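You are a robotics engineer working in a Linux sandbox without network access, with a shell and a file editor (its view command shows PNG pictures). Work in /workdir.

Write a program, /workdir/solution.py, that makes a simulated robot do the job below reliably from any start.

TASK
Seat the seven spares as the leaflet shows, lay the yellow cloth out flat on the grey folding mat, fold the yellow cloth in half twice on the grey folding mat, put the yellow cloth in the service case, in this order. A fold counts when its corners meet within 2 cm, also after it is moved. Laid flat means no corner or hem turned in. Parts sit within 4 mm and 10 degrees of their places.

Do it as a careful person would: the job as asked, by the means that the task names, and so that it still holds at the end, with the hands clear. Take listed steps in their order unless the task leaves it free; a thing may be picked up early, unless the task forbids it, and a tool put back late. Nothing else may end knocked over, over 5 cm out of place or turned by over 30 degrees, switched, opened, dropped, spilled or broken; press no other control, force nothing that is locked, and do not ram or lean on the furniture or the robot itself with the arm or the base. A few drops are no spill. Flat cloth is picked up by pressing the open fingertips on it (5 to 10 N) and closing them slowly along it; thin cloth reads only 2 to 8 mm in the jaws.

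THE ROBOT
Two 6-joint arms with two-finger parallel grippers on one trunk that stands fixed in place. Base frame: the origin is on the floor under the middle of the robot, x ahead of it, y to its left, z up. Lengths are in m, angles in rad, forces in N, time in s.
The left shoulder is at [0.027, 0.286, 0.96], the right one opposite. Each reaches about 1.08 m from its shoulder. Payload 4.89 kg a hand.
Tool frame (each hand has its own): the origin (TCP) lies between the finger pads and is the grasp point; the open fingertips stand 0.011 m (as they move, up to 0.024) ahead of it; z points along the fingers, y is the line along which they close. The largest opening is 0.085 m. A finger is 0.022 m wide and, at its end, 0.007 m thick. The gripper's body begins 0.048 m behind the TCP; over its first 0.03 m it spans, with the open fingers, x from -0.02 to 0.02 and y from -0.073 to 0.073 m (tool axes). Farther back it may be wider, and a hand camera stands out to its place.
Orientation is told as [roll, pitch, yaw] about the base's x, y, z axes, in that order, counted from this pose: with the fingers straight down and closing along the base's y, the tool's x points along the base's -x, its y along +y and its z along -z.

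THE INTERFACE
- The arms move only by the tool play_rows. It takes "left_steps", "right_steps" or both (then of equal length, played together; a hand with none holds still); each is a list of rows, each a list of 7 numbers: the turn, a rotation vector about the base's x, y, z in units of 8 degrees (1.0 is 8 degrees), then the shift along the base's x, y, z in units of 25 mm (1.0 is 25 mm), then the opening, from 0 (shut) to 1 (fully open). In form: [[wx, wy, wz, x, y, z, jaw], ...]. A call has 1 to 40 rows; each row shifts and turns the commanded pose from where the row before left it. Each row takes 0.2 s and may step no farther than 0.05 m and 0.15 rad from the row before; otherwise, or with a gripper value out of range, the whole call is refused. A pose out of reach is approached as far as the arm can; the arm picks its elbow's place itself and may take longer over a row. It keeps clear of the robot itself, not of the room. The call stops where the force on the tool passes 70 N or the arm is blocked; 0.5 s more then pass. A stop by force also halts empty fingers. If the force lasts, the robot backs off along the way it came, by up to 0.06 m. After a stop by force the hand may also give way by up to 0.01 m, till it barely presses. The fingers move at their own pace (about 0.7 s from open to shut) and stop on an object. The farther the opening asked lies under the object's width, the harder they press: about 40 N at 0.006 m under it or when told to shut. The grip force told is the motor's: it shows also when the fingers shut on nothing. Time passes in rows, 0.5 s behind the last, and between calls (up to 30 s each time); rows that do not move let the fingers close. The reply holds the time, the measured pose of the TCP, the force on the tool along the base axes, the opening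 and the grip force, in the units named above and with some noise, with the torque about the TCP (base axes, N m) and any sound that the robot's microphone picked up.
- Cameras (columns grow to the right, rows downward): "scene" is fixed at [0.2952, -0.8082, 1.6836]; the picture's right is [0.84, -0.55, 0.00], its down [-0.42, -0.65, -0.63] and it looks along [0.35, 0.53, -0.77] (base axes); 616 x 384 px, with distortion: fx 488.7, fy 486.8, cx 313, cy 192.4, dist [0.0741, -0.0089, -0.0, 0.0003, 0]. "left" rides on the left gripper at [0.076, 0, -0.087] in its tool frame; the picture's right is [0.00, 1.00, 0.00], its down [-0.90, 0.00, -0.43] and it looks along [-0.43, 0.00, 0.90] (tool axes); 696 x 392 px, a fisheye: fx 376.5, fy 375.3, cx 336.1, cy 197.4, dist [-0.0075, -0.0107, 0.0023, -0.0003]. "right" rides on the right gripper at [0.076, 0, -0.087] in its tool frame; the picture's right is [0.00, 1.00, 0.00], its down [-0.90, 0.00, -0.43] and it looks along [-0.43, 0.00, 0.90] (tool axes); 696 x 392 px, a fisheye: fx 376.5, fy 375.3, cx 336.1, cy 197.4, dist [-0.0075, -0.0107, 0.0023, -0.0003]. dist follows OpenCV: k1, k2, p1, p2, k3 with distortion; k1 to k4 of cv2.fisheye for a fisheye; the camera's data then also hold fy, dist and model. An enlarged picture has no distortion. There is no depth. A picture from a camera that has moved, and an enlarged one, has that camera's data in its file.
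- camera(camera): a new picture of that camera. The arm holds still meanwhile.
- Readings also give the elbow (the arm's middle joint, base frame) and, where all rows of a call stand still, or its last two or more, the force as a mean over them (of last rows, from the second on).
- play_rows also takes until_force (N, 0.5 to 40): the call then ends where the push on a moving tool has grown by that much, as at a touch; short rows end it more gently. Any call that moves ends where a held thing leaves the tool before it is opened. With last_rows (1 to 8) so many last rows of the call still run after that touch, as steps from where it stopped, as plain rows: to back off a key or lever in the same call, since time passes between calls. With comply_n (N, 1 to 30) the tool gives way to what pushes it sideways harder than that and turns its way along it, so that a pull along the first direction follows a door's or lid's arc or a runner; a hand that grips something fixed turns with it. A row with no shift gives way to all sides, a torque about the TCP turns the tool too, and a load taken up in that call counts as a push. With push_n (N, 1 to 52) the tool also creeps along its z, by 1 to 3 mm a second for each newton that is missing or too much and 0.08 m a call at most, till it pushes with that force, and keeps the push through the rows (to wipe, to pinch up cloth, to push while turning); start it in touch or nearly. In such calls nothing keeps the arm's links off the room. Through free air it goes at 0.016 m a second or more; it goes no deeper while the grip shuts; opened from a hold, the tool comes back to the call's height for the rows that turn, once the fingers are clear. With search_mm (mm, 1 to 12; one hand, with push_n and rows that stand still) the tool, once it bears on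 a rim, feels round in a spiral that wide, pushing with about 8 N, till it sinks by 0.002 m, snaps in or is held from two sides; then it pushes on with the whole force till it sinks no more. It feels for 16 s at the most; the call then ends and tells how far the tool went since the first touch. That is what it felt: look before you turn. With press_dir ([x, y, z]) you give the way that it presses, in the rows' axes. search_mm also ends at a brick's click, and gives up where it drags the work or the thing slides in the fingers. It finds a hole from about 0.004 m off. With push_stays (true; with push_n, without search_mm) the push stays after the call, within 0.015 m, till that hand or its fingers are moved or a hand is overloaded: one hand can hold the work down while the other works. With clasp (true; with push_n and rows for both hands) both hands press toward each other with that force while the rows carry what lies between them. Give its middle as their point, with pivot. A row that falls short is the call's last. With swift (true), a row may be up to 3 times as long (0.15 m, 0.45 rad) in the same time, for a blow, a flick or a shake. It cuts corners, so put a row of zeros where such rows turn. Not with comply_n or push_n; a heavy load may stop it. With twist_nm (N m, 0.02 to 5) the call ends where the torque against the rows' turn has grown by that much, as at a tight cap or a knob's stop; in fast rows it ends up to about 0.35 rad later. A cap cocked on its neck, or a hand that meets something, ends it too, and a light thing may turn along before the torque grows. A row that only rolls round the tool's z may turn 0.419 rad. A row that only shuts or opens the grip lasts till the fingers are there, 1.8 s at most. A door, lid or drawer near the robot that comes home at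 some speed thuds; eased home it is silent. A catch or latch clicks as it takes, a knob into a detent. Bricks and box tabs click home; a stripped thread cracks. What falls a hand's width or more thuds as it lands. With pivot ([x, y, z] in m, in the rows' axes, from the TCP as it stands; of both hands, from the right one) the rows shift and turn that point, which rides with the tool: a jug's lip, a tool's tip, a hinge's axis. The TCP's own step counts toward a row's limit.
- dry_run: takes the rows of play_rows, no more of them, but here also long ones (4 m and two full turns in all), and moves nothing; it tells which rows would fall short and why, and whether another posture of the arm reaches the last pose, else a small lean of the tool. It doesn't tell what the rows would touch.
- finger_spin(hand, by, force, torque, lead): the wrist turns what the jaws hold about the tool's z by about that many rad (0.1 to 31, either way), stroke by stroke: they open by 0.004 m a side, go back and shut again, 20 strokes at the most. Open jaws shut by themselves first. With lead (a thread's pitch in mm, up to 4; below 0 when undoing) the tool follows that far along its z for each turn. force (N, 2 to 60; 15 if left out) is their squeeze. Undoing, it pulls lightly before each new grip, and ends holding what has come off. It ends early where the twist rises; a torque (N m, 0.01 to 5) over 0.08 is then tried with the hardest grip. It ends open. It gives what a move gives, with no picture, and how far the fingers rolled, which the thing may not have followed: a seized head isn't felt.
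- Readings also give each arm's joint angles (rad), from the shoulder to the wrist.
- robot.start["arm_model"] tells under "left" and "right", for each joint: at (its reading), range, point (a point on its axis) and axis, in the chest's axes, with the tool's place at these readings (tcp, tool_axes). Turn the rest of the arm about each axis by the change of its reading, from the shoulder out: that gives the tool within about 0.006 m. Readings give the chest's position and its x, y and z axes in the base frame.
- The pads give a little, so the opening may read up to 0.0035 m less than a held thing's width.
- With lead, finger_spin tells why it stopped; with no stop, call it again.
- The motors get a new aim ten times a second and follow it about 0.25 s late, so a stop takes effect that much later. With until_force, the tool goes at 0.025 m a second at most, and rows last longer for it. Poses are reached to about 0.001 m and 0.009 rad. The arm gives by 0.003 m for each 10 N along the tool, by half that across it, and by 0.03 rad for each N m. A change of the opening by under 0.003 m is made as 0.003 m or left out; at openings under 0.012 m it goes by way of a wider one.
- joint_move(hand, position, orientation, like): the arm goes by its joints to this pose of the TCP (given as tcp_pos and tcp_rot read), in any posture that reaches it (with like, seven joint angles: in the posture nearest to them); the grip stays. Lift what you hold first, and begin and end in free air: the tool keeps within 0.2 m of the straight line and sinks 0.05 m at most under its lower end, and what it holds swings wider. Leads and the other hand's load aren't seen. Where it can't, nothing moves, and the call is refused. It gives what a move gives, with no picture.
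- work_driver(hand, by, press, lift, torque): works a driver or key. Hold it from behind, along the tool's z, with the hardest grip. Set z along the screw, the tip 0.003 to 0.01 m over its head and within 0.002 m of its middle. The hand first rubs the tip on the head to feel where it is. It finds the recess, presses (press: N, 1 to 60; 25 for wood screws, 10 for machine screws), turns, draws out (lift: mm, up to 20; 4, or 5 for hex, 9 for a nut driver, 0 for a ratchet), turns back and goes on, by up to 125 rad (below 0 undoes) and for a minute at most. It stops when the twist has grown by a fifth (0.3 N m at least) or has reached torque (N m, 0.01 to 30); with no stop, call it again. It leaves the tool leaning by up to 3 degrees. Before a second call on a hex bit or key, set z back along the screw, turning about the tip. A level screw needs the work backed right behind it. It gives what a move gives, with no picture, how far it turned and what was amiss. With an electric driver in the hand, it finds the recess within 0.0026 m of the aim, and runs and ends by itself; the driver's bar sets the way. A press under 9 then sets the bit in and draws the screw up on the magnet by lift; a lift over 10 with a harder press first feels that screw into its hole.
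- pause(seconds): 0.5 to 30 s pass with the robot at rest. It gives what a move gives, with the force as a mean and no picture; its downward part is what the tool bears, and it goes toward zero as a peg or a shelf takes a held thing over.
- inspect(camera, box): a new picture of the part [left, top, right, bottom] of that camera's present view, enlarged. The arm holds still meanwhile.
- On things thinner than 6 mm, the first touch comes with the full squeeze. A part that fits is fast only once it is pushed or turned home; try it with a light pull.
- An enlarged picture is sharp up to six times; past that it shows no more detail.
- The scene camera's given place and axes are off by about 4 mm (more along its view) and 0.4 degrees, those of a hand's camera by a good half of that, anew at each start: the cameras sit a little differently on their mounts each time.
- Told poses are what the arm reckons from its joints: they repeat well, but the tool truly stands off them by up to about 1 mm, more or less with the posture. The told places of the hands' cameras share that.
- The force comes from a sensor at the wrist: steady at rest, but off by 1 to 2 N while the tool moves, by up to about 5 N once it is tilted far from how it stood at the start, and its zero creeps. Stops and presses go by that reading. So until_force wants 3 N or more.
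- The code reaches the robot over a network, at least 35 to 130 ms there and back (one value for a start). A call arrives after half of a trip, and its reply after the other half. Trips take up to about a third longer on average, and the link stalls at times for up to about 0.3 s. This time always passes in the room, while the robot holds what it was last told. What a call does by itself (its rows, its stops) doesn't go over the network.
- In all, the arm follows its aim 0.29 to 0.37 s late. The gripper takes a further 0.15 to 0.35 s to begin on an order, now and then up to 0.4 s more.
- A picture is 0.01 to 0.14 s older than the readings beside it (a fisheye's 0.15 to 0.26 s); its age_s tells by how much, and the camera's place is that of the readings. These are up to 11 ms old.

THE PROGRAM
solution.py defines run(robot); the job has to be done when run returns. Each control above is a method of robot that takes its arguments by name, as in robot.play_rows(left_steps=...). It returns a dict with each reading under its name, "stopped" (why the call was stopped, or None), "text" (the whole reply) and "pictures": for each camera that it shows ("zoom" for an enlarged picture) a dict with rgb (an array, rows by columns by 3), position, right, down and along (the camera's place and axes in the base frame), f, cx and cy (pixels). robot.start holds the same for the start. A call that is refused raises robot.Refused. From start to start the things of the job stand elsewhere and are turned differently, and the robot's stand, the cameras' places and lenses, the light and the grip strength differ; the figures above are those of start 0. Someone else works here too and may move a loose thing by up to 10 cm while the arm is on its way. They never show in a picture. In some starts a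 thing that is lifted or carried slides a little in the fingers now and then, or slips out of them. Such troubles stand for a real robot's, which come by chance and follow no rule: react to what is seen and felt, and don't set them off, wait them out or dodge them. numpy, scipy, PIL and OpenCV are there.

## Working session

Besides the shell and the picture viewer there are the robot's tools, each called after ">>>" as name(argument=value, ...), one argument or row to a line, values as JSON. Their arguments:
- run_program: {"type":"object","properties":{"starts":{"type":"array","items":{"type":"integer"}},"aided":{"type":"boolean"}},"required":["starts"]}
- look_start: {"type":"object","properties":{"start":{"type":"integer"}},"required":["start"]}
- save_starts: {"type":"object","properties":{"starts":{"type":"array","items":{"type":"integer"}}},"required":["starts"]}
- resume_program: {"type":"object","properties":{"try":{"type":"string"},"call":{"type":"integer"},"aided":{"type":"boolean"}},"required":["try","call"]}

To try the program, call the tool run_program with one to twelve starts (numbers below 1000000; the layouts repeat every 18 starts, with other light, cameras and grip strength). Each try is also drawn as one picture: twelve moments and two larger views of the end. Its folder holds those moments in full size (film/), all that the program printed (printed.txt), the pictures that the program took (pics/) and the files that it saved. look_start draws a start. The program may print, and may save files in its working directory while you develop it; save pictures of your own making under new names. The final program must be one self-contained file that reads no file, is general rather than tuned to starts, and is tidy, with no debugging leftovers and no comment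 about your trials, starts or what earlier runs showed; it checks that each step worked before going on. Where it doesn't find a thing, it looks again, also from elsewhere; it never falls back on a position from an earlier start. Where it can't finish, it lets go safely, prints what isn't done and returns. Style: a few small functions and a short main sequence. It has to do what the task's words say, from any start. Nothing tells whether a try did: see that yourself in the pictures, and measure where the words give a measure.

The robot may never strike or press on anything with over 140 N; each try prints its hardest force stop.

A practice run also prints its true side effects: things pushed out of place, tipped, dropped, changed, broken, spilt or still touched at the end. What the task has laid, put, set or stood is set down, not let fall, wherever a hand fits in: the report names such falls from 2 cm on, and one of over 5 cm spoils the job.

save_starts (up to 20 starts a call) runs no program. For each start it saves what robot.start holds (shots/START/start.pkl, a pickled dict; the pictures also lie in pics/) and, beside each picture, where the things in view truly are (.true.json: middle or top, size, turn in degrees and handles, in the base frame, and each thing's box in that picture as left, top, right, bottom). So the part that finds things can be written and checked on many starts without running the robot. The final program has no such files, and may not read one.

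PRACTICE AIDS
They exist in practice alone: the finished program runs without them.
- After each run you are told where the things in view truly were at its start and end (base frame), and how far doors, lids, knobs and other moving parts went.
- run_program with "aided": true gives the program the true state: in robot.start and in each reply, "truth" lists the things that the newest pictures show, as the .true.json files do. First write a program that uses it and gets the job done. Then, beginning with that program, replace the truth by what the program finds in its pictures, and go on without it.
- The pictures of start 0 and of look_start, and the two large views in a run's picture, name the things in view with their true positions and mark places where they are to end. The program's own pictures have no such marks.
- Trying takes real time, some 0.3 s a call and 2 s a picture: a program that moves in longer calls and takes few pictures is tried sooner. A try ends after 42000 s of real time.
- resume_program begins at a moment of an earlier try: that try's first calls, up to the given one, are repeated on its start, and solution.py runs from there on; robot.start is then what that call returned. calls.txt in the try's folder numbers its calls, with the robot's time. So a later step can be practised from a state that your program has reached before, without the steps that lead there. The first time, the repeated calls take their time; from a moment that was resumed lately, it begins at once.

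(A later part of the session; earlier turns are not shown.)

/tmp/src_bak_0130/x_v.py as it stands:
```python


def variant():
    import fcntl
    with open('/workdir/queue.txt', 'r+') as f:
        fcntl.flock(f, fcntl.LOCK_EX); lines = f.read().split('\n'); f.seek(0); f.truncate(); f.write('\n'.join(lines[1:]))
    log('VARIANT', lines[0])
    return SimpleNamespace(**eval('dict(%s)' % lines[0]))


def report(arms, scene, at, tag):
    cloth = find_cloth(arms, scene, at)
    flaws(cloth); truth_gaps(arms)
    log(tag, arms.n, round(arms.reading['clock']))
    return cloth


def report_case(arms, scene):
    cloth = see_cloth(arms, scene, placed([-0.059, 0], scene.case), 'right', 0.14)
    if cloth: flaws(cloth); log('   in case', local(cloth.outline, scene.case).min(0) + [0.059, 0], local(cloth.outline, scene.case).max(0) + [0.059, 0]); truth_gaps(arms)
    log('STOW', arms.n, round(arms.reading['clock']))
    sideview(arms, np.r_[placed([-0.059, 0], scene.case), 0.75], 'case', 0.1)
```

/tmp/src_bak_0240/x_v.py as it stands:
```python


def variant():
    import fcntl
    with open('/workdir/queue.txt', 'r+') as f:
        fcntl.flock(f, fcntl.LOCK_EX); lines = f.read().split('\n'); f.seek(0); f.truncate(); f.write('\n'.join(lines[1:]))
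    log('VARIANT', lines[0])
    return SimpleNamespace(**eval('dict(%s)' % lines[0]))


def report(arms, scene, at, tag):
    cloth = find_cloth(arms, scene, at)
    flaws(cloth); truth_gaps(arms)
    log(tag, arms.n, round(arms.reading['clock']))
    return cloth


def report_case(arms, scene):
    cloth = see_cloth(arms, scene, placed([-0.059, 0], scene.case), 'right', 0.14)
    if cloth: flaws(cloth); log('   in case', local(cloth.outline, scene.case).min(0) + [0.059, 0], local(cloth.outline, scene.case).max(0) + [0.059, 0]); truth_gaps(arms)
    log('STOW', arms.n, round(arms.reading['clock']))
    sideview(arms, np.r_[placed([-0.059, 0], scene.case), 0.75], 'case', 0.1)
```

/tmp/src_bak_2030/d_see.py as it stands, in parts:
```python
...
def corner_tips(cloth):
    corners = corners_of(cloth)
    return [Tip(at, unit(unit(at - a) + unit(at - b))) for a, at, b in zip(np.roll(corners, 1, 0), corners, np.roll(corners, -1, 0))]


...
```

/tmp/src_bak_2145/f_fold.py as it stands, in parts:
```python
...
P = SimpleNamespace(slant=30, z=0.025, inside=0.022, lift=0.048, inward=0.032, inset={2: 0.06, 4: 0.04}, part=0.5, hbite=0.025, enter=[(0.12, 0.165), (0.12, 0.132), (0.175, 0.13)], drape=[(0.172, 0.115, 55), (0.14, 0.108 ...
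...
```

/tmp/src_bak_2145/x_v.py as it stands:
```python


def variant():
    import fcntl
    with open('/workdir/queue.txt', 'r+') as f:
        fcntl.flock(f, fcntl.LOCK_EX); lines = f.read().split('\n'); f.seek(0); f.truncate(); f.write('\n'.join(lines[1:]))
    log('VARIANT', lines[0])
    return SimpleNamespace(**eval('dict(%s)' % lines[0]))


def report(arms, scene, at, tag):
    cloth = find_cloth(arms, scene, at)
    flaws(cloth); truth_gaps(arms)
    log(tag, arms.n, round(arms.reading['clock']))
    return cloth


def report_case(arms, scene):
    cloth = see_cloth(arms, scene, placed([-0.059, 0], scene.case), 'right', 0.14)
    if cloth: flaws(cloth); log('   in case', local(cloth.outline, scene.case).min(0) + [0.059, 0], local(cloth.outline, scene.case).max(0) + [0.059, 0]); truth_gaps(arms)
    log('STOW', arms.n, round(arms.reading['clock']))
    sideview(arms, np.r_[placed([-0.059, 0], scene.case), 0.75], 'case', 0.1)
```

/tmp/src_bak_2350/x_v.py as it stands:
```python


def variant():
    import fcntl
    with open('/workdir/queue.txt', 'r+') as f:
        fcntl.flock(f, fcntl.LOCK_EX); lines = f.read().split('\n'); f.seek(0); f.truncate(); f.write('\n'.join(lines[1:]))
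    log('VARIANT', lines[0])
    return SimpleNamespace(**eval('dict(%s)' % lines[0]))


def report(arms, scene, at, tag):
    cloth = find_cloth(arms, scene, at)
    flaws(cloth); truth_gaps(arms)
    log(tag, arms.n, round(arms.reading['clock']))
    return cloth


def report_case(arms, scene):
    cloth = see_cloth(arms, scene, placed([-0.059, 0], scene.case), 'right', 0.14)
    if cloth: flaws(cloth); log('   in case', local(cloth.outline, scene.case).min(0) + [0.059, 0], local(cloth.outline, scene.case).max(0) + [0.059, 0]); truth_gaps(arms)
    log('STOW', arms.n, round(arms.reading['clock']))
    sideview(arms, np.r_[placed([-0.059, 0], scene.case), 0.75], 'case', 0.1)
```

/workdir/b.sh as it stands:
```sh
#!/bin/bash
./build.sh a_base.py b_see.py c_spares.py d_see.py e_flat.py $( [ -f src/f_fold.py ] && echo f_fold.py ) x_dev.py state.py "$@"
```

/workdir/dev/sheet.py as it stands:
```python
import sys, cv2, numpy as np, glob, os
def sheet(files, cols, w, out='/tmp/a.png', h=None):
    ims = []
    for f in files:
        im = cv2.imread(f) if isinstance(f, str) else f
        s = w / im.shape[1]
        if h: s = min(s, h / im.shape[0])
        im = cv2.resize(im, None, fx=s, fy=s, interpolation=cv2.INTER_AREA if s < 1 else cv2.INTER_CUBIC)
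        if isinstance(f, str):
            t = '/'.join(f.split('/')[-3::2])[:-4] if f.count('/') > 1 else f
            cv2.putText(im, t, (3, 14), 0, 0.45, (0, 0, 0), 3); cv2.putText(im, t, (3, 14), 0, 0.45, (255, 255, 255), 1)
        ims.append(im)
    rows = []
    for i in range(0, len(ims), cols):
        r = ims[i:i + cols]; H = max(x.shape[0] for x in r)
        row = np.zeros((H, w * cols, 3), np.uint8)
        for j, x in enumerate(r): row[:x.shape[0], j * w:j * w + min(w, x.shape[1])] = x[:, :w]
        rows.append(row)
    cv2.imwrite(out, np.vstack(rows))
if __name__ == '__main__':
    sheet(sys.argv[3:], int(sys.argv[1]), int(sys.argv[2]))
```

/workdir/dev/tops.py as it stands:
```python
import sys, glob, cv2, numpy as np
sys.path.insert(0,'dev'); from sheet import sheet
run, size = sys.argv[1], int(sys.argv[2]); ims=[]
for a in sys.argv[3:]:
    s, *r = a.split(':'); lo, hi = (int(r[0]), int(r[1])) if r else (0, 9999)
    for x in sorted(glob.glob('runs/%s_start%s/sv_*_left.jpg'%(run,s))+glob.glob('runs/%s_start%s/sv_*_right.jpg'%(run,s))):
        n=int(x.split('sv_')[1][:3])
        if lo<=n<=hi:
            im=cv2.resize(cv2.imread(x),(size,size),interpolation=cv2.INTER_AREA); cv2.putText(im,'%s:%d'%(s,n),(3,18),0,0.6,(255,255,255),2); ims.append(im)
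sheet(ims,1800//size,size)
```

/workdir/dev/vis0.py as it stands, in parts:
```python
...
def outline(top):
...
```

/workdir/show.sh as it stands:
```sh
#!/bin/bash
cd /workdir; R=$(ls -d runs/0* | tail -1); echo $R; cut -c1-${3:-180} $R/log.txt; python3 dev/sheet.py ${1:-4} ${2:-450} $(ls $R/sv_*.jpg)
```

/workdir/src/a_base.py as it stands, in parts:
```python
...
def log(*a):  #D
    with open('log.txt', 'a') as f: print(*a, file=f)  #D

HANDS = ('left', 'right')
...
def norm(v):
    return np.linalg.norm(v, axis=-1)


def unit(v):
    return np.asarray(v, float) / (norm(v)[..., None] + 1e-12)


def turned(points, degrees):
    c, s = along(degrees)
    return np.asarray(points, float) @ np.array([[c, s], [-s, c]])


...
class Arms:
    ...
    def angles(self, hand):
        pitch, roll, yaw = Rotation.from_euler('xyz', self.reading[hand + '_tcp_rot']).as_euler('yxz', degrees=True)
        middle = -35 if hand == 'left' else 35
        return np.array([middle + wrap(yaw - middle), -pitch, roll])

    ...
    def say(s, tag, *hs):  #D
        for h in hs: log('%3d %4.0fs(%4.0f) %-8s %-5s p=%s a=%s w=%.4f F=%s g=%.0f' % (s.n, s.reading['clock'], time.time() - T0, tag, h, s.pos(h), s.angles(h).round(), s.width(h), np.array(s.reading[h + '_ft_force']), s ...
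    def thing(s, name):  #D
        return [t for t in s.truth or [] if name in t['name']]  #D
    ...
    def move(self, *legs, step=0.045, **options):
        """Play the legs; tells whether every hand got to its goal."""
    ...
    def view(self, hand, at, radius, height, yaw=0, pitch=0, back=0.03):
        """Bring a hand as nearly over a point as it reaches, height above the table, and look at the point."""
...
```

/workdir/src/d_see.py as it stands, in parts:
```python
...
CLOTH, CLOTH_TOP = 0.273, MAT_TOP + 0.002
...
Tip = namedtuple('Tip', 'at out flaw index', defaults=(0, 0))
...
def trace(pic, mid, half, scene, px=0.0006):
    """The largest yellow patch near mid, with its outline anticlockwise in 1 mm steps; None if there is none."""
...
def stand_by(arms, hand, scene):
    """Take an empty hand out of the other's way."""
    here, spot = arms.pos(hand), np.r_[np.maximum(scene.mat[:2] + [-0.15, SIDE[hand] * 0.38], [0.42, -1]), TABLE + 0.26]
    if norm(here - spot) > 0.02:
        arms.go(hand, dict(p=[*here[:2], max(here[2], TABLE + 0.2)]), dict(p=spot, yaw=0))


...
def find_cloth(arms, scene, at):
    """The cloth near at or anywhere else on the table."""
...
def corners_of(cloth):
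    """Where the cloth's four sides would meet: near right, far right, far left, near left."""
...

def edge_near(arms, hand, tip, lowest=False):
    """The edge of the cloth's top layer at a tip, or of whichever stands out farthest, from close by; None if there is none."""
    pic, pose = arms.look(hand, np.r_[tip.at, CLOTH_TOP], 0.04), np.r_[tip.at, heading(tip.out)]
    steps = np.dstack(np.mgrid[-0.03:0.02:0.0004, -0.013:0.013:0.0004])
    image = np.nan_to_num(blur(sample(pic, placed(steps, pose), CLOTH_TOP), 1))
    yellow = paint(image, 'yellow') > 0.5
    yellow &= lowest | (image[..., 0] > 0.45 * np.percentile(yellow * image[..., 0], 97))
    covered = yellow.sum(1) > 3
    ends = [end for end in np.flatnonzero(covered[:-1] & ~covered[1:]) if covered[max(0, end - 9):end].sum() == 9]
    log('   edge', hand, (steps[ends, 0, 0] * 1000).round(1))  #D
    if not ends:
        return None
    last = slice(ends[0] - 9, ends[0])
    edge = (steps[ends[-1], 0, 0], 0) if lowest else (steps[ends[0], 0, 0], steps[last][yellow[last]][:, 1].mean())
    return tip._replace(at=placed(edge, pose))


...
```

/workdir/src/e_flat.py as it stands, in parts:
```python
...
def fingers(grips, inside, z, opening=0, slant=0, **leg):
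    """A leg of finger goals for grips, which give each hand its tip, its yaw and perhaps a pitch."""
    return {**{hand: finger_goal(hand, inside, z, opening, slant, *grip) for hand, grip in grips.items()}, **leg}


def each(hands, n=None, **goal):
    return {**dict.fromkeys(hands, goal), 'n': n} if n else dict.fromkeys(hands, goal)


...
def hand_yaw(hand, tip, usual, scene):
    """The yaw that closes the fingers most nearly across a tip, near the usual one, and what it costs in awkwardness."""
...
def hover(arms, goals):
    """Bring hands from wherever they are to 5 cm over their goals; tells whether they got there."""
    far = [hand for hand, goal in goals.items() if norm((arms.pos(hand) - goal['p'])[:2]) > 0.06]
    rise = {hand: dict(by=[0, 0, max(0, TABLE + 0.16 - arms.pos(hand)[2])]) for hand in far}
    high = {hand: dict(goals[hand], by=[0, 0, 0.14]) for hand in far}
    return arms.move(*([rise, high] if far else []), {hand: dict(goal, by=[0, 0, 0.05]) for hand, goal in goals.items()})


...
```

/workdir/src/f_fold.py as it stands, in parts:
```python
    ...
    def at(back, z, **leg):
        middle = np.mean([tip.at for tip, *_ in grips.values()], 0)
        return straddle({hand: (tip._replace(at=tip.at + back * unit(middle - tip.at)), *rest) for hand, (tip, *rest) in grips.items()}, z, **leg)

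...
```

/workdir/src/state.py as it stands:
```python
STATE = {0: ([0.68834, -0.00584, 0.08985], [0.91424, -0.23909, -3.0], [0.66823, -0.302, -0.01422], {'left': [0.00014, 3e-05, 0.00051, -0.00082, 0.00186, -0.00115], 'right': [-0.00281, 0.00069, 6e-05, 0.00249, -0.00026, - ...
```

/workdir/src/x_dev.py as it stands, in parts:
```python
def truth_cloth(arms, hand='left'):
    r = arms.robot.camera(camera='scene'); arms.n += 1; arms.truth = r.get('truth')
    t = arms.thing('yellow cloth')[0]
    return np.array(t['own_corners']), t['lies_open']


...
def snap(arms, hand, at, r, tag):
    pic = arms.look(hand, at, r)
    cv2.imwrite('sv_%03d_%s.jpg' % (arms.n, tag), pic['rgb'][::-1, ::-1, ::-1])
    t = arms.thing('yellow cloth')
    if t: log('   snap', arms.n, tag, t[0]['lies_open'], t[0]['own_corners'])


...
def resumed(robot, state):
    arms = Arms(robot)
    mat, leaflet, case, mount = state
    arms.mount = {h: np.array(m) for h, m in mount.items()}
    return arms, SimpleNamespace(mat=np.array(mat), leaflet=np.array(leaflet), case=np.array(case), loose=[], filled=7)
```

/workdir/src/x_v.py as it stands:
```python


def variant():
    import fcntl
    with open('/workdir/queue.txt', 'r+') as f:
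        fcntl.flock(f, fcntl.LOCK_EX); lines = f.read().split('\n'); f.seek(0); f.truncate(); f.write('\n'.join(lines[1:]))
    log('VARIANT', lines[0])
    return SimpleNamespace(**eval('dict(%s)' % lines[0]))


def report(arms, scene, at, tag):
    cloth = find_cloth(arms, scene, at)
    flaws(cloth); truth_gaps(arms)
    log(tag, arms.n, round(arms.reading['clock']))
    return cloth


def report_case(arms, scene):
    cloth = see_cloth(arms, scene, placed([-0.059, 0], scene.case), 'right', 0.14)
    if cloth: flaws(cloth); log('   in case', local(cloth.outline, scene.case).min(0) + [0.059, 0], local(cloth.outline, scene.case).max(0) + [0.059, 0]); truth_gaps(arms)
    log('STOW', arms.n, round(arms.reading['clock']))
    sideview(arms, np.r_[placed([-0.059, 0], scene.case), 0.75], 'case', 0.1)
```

View /tmp/a.png

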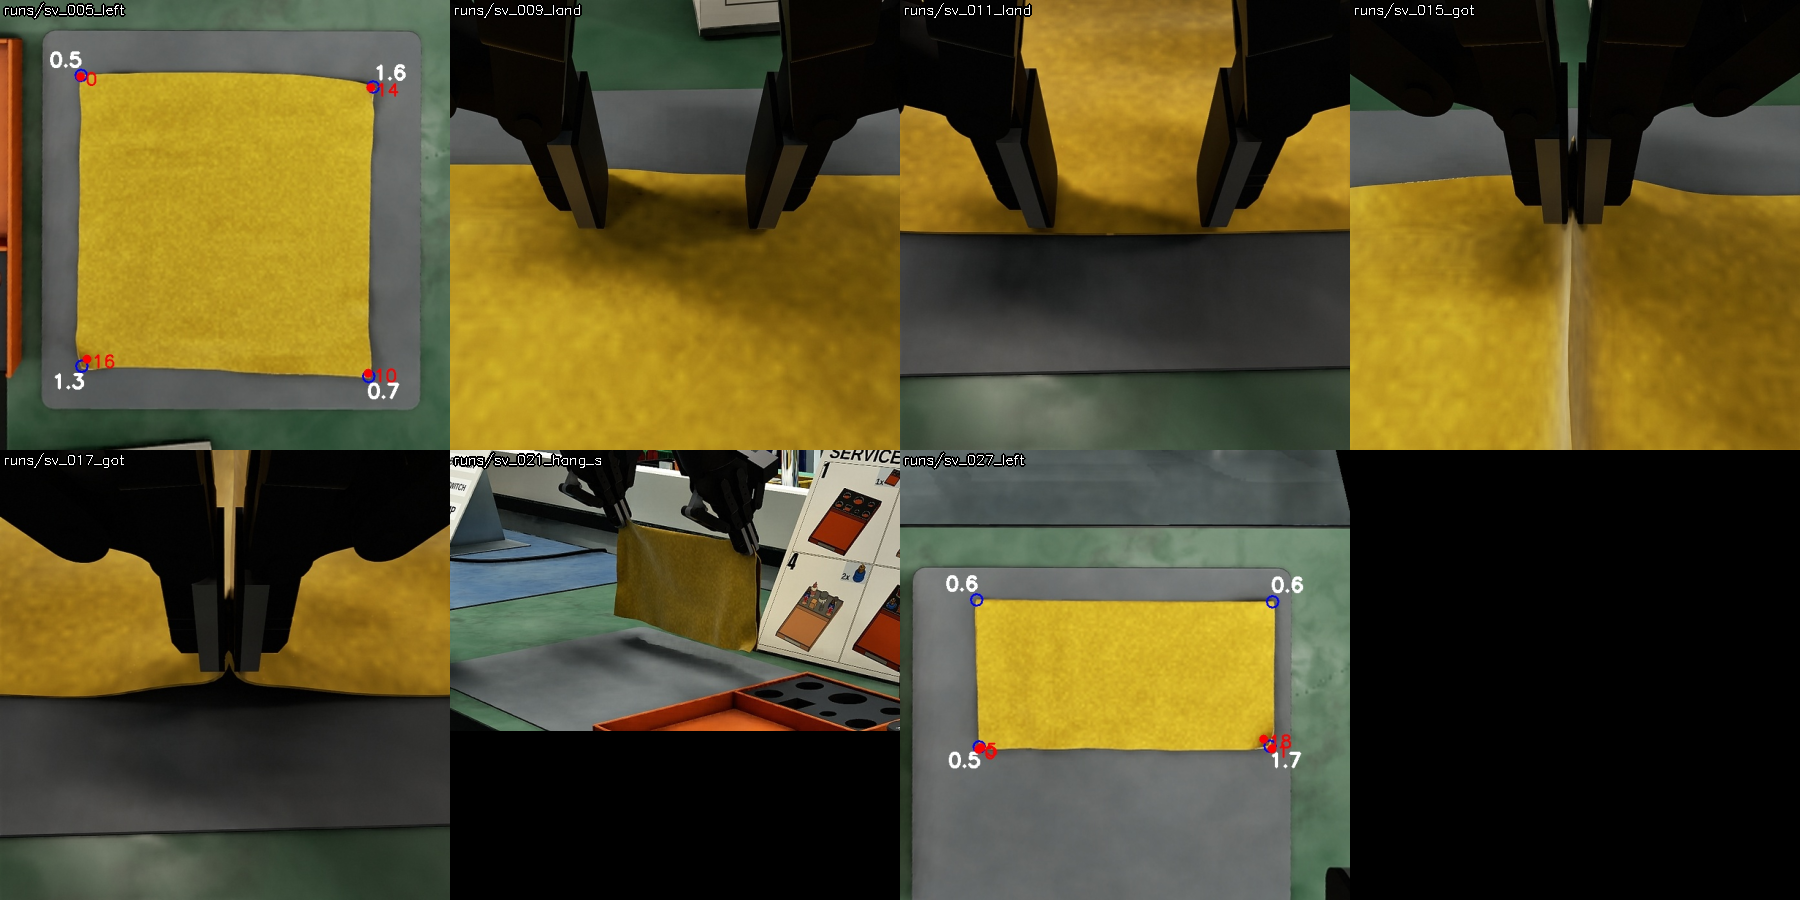

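```bash
cd /workdir; cat > src/m_t2.py <<'E'


def zs(arms, tag):
    C, _ = truth_cloth(arms)
    log('  Z', tag, ((C - [0, 0, 0.743]) * 1000).round().astype(int).tolist())


def uncurl(arms, scene, tip, wide, by, force=6, hold=0, inside=0.004):
    hand = 'left' if tip.at[1] > scene.mat[1] - 0.05 else 'right'
    yaw, cost = hand_yaw(hand, tip, arms.angles(hand)[0], scene)
    grip = {hand: (tip, yaw)}
    stand_by(arms, HANDS[hand == 'left'], scene)
    hover(arms, fingers(grip, 0.025, 0.004, wide))
    arms.move(fingers(grip, 0.025, 0.02, wide, step=0.015), fingers(grip, 0.02, 0.012, wide, n=2), fingers(grip, inside + 0.002, 0.005, wide, n=4), fingers(grip, inside, 0.004, wide, n=1))
    legs = [each([hand], 4 + hold)]
    if by: legs += [fingers(grip, inside + by, 0.003, wide - by, n=4), each([hand], 4)]
    arms.move(*legs, push_n=force)
    arms.say('bent', hand)
    snap(arms, hand, np.r_[tip.at - 0.015 * tip.out, 0.75], 0.045, 'bent')
    arms.move(each([hand], 3, by=[0, 0, 0.03]))
    snap(arms, hand, np.r_[tip.at - 0.015 * tip.out, 0.75], 0.045, 'free')


def run(robot):
    vars(P).update(vars(variant()))
    arms, scene = resumed(robot, STATE[P.s])
    cloth = find_cloth(arms, scene, scene.mat[:2])
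    C = corners_of(cloth)
    for k, *args in P.jobs:
        log('JOB', k, args)
        uncurl(arms, scene, Tip(C[k], unit(C[k] - C.mean(0))), *args)
    report(arms, scene, scene.mat[:2], 'END')
E
./b.sh x_v.py m_t2.py; echo "s=46, jobs=[(1, 0.026, 0, 30, 25), (1, 0.026, 0.012), (2, 0.026, 0.012), (3, 0.026, 0.012)]" > queue.txt
```

```text
1554 solution.py
```

>>> resume_program(
  try="081_start46",
  call=134,
  aided=true,
)

```text
start 46: the program ran to its end; ended at 325 s after 42 calls; force stops 0; side effects: none; picture: runs/083_start46/film.png
truly, at the start (base frame, m): oil bottle middle [0.764, -0.508, 0.782], turned 168.0 degrees; grease pot middle [0.708, -0.406, 0.762], turned 177.0 degrees; filter cartridge middle [0.862, -0.275, 0.764], turned -8.0 degrees; spare relay middle [0.506, -0.426, 0.762], turned 57.0 degrees; shock absorber middle [0.662, -0.48, 0.77], turned -15.0 degrees; suction cup middle [0.529, -0.496, 0.761], turned -21.0 degrees; suction cup middle [0.713, -0.599, 0.761], turned -133.0 degrees; yellow cloth middle [0.73, 0.33, 0.758], its own corners [[0.724, 0.414, 0.741], [0.71, 0.339, 0.742], [0.743, 0.205, 0.743], [0.643, 0.31, 0.741]], 29% lying open; grey folding mat top [0.688, 0.043, 0.742], turned -90.0 degrees; case top [0.611, -0.25, 0.744], turned -90.0 degrees; service case middle [0.67, -0.25, 0.752], turned -90.0 degrees
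truly, at the end (base frame, m): oil bottle middle [0.764, -0.508, 0.782], turned 168.0 degrees; grease pot middle [0.708, -0.406, 0.762], turned 177.0 degrees; filter cartridge middle [0.862, -0.275, 0.764], turned -8.0 degrees; spare relay middle [0.506, -0.426, 0.762], turned 57.0 degrees; shock absorber middle [0.662, -0.48, 0.77], turned -15.0 degrees; suction cup middle [0.529, -0.496, 0.761], turned -21.0 degrees; suction cup middle [0.713, -0.599, 0.761], turned -133.0 degrees; yellow cloth middle [0.69, 0.037, 0.743], its own corners [[0.552, -0.098, 0.743], [0.823, -0.098, 0.745], [0.827, 0.168, 0.747], [0.565, 0.173, 0.752]], 98% lying open; grey folding mat top [0.688, 0.043, 0.742], turned -90.0 degrees; case top [0.611, -0.25, 0.744], turned -90.0 degrees; service case middle [0.67, -0.25, 0.752], turned -90.0 degrees
```

```bash
cd /workdir; ./show.sh 5 360 | grep -v "   cloth"
```

```text
runs/083_start46
VARIANT s=46, jobs=[(1, 0.026, 0, 30, 25), (1, 0.026, 0.012), (2, 0.026, 0.012), (3, 0.026, 0.012)]
JOB 1 [0.026, 0, 30, 25]
  9  275s(  36) bent     right p=[ 0.8098 -0.0907  0.7674] a=[44.  0.  1.] w=0.0281 F=[-9.1 -3.8 30.7] g=4
   snap 11 bent 0.98 [[0.552, -0.098, 0.743], [0.824, -0.1, 0.742], [0.829, 0.171, 0.753], [0.562, 0.173, 0.757]]
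  STOPPED 12 stopped in row 3 (right hand): the held thing left the tool; the commanded pose is now the measured one
  SHORT 12 right [ 0.8098 -0.0907  0.7974 43.7755  0.1719  0.5157  0.026 ] [ 0.8089 -0.0901  0.7814] [43.8318  0.2865  0.1146] ["right joints allow a turn about the tool's z of: [3
   snap 14 free 0.98 [[0.552, -0.098, 0.743], [0.819, -0.095, 0.757], [0.829, 0.171, 0.753], [0.562, 0.173, 0.757]]
JOB 1 [0.026, 0.012]
 17  285s(  63) bent     right p=[ 0.8067 -0.086   0.7683] a=[44. -0.  0.] w=0.0129 F=[ 2.1 -3.1  5.8] g=1
   snap 19 bent 0.98 [[0.552, -0.098, 0.743], [0.817, -0.092, 0.742], [0.829, 0.171, 0.753], [0.562, 0.173, 0.757]]
   snap 22 free 0.98 [[0.552, -0.098, 0.743], [0.823, -0.098, 0.745], [0.829, 0.171, 0.753], [0.562, 0.173, 0.757]]
JOB 2 [0.026, 0.012]
 26  301s(  92) bent     left  p=[0.8159 0.1539 0.7681] a=[-47.   0.   0.] w=0.0129 F=[ 0.7 -1.   5.5] g=1
   snap 28 bent 0.98 [[0.552, -0.098, 0.743], [0.823, -0.098, 0.745], [0.821, 0.163, 0.742], [0.562, 0.173, 0.757]]
   snap 31 free 0.98 [[0.552, -0.098, 0.743], [0.823, -0.098, 0.745], [0.827, 0.168, 0.747], [0.562, 0.173, 0.757]]
JOB 3 [0.026, 0.012]
 34  315s( 121) bent     left  p=[0.5681 0.1592 0.7679] a=[-136.   -0.    0.] w=0.0129 F=[-2.7  1.2  5.3] g=0
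   snap 36 bent 0.98 [[0.552, -0.098, 0.743], [0.823, -0.098, 0.745], [0.827, 0.168, 0.747], [0.567, 0.17, 0.742]]
   snap 39 free 0.98 [[0.552, -0.098, 0.743], [0.823, -0.098, 0.745], [0.827, 0.168, 0.747], [0.565, 0.173, 0.752]]
   flaws [([0.552, 0.177], 134, 25)] sides [0.2765 0.2727 0.279  0.2738] diag [0.389 0.39 ]
   GAPS [271, 262, 266, 271, 383, 374] 2d [271, 262, 266, 271, 383, 374] z [0. 2. 4. 9.] 0.98
END 42 325
```

View /tmp/a.png

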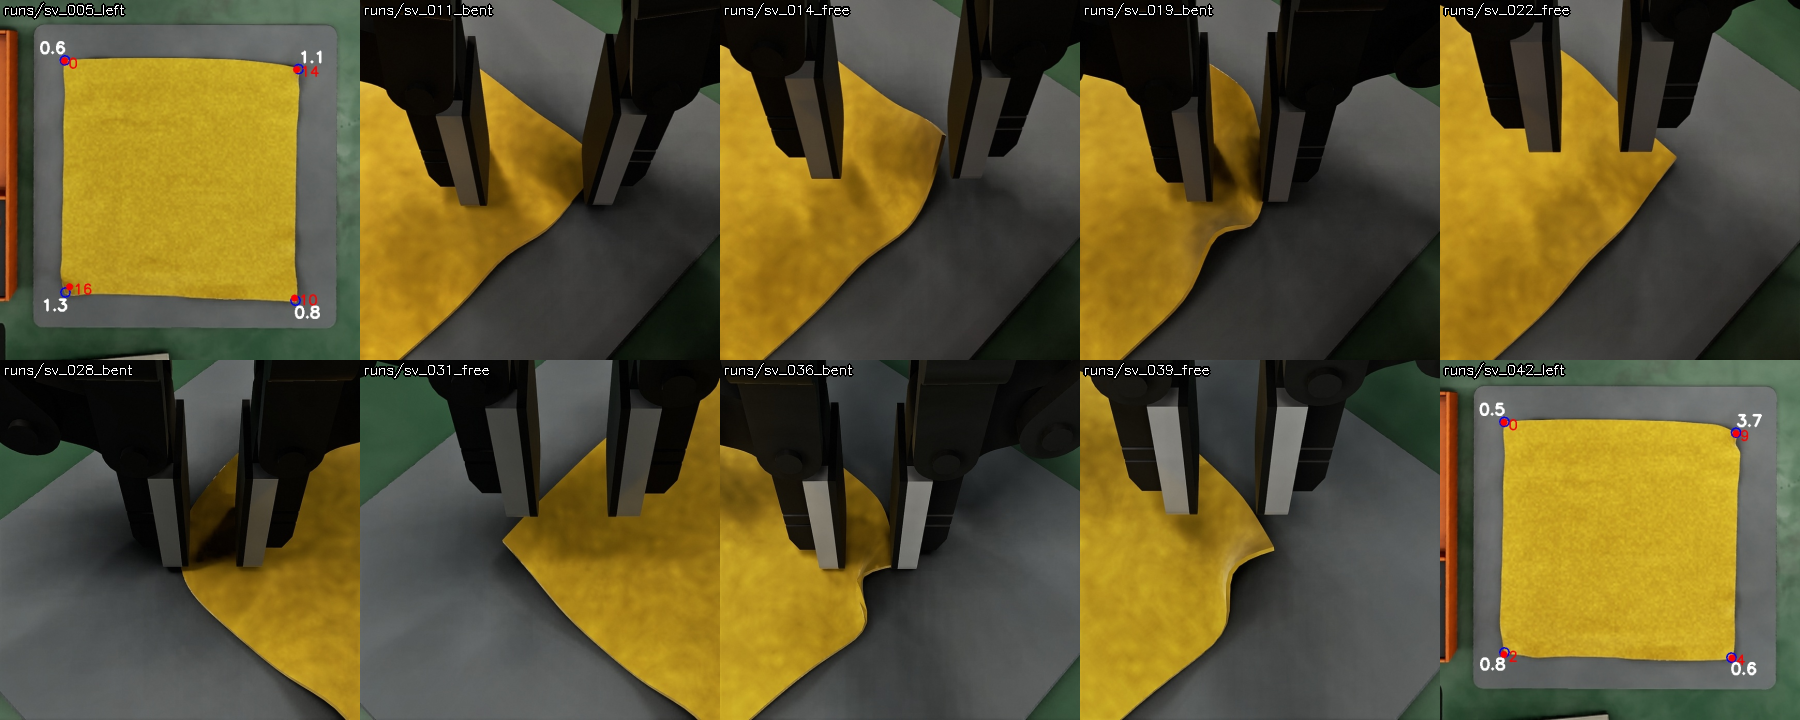

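```bash
cd /workdir; python3 dev/tops.py 081 225 36 44; cp /tmp/a.png /tmp/b.png; python3 dev/tops.py 081 225 50 53
```

```text
(no output)
```

View /tmp/b.png

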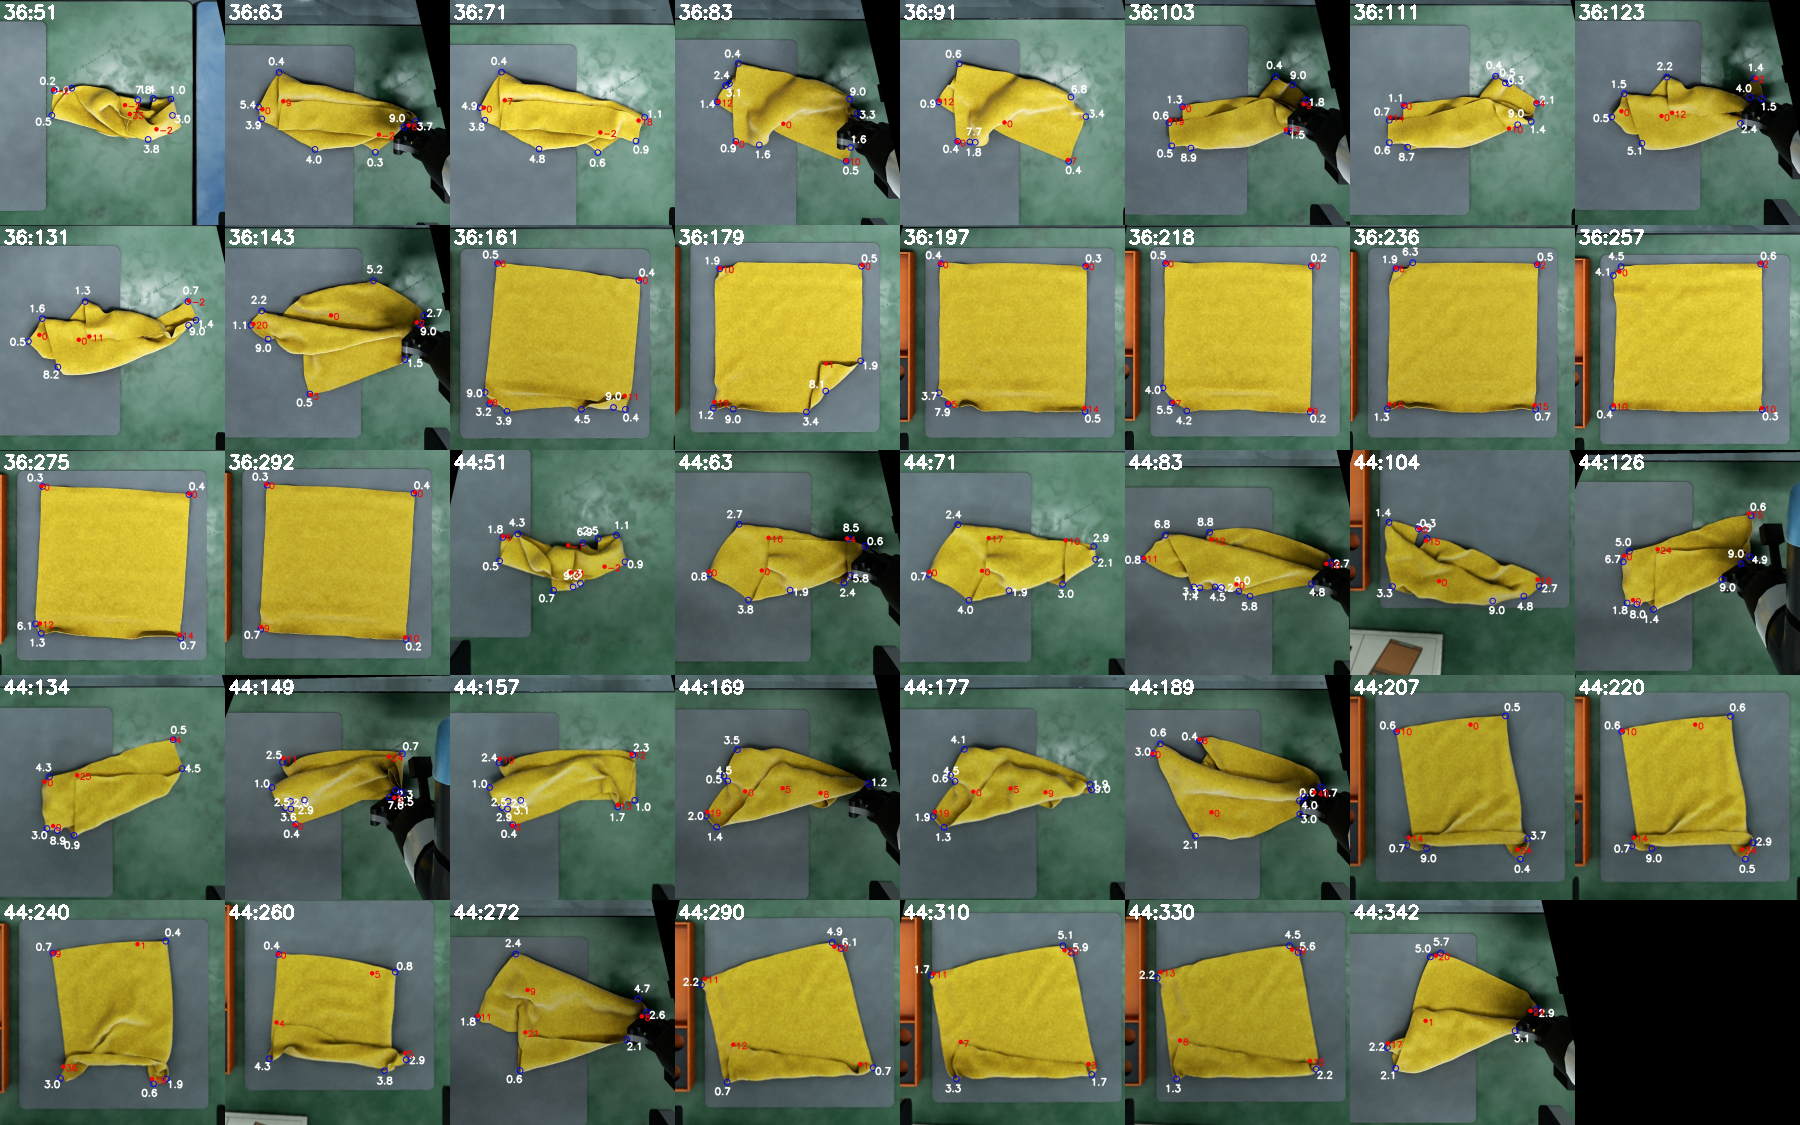

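View /tmp/a.png

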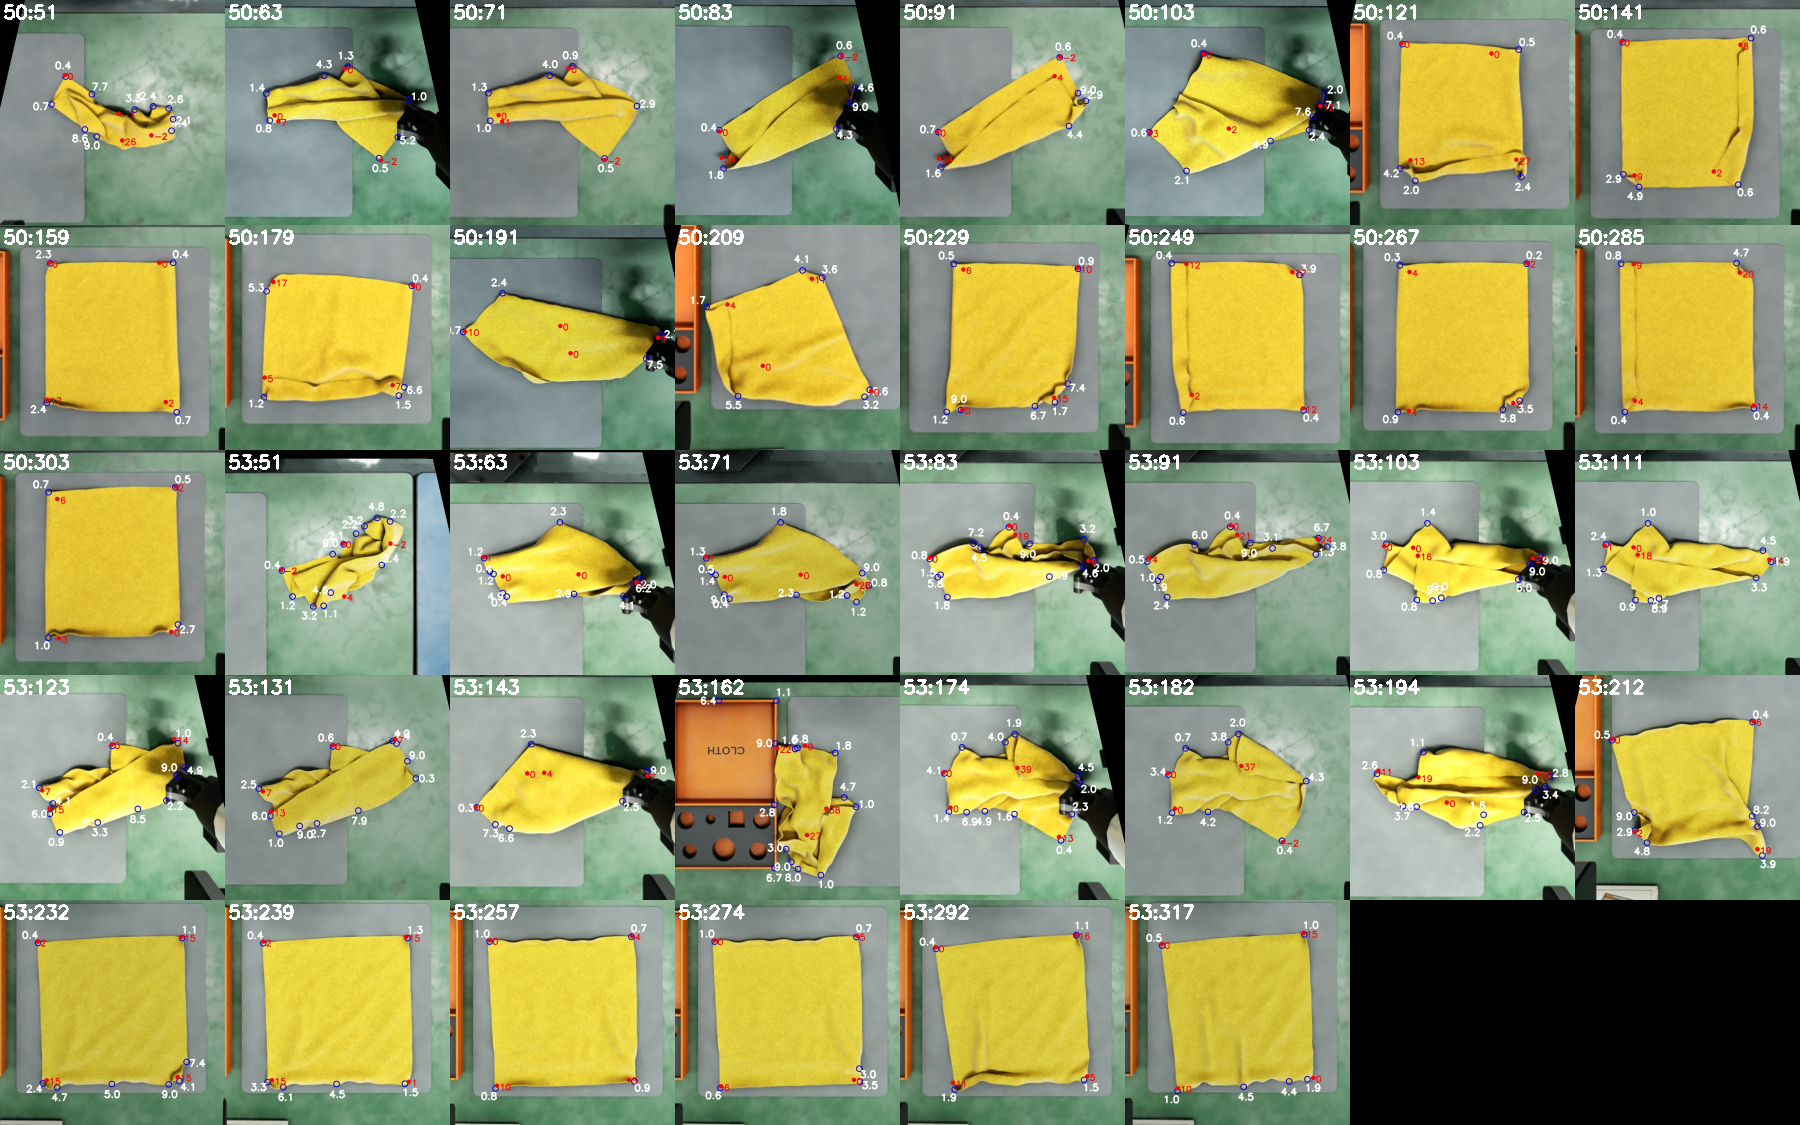

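```bash
cd /workdir; python3 - <<'E'
p='/workdir/src/d_see.py'; s=open(p).read()
s=s.replace('''def edge_near(''','''def corner_tips(arms, scene, cloth):
    """The tips of the cloth's corners; each one's flaw is its height, from the parallax to a second view."""
    middle = cloth.outline.mean(0)
    other = trace(arms.view('left', np.r_[middle, CLOTH_TOP], 0.24, 0.36, -90, back=0.1), middle, 0.28, scene)
    tips = []
    for out in unit(corners_of(cloth) - middle) if other else []:
        seen = np.array([view.outline[view.outline @ out > (view.outline @ out).max() - 0.002].mean(0) for view in (cloth, other)])
        eyes = np.array([view.pic['position'] for view in (cloth, other)])
        slopes = (seen - eyes[:, :2]) / (eyes[:, 2:] - CLOTH_TOP)
        height = (seen[0] - seen[1]) @ unit(slopes[0] - slopes[1]) / norm(slopes[0] - slopes[1])
        tips.append(Tip(seen[0] - height * slopes[0], out, height))
    for C in [np.array(t['own_corners']) for t in arms.thing('yellow cloth')]: log('   heights', [(round(t.flaw * 1000), round((C[norm(C[:, :2] - t.at).argmin(), 2] - 0.743) * 1000), round(norm(C[:, :2] - t.at).min() * 1000)) for t in tips])  #D
    return tips


def edge_near(''')
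open(p,'w').write(s)
p='/workdir/src/m_t2.py'; s=open(p).read()
s=s.replace("    for k, *args in P.jobs:","    tips = corner_tips(arms, scene, cloth)\n    for k, turn, *args in P.jobs:")
s=s.replace("Tip(C[k], unit(C[k] - C.mean(0)))","Tip(tips[k].at + 0.45 * tips[k].flaw * tips[k].out, turned(tips[k].out, turn))")
s=s.replace("    report(arms, scene, scene.mat[:2], 'END')","    corner_tips(arms, scene, report(arms, scene, scene.mat[:2], 'END'))")
open(p,'w').write(s)
E
./b.sh x_v.py m_t2.py; echo "s=46, jobs=[(0, 0, 0.026, 0.012), (1, 0, 0.04, 0.014), (2, 0, 0.04, 0.014), (3, 0, 0.04, 0.014)]" > queue.txt
```

```text
1570 solution.py
```

>>> resume_program(
  try="081_start46",
  call=134,
  aided=true,
)

```text
start 46: the program ran to its end; ended at 333 s after 48 calls; force stops 0; side effects: none; picture: runs/084_start46/film.png
truly, at the start (base frame, m): oil bottle middle [0.764, -0.508, 0.782], turned 168.0 degrees; grease pot middle [0.708, -0.406, 0.762], turned 177.0 degrees; filter cartridge middle [0.862, -0.275, 0.764], turned -8.0 degrees; spare relay middle [0.506, -0.426, 0.762], turned 57.0 degrees; shock absorber middle [0.662, -0.48, 0.77], turned -15.0 degrees; suction cup middle [0.529, -0.496, 0.761], turned -21.0 degrees; suction cup middle [0.713, -0.599, 0.761], turned -133.0 degrees; yellow cloth middle [0.73, 0.33, 0.758], its own corners [[0.724, 0.414, 0.741], [0.71, 0.339, 0.742], [0.743, 0.205, 0.743], [0.643, 0.31, 0.741]], 29% lying open; grey folding mat top [0.688, 0.043, 0.742], turned -90.0 degrees; case top [0.611, -0.25, 0.744], turned -90.0 degrees; service case middle [0.67, -0.25, 0.752], turned -90.0 degrees
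truly, at the end (base frame, m): oil bottle middle [0.764, -0.508, 0.782], turned 168.0 degrees; grease pot middle [0.708, -0.406, 0.762], turned 177.0 degrees; filter cartridge middle [0.862, -0.275, 0.764], turned -8.0 degrees; spare relay middle [0.506, -0.426, 0.762], turned 57.0 degrees; shock absorber middle [0.662, -0.48, 0.77], turned -15.0 degrees; suction cup middle [0.529, -0.496, 0.761], turned -21.0 degrees; suction cup middle [0.713, -0.599, 0.761], turned -133.0 degrees; yellow cloth middle [0.692, 0.039, 0.743], its own corners [[0.557, -0.094, 0.743], [0.821, -0.094, 0.755], [0.828, 0.169, 0.743], [0.568, 0.172, 0.743]], 98% lying open; grey folding mat top [0.688, 0.043, 0.742], turned -90.0 degrees; case top [0.611, -0.25, 0.744], turned -90.0 degrees; service case middle [0.67, -0.25, 0.752], turned -90.0 degrees
```

```bash
cd /workdir; ./show.sh 5 360 | grep -v "   cloth\|snap\| bent "
```

```text
runs/084_start46
VARIANT s=46, jobs=[(0, 0, 0.026, 0.012), (1, 0, 0.04, 0.014), (2, 0, 0.04, 0.014), (3, 0, 0.04, 0.014)]
   heights [(-1, 0, 1), (10, 16, 1), (8, 10, 3), (9, 14, 2)]
JOB 0 [0.026, 0.012]
JOB 1 [0.04, 0.014]
JOB 2 [0.04, 0.014]
  STOPPED 32 stopped in row 3 (left hand): the held thing left the tool; the commanded pose is now the measured one
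JOB 3 [0.04, 0.014]
  STOPPED 40 stopped in row 3 (left hand): the held thing left the tool; the commanded pose is now the measured one
   flaws [([0.554, 0.177], 134, 33), ([0.833, 0.171], 43, 20), ([0.548, -0.096], -136, 18)] sides [0.2743 0.2733 0.2801 0.2739] diag [0.391 0.388]
   GAPS [264, 260, 263, 266, 378, 367] 2d [264, 260, 263, 266, 378, 367] z [ 0. 12.  0.  0.] 0.98
END 45 328
   heights [(-2, 0, 1), (5, 12, 2), (-4, 0, 2), (-3, 0, 2)]
```

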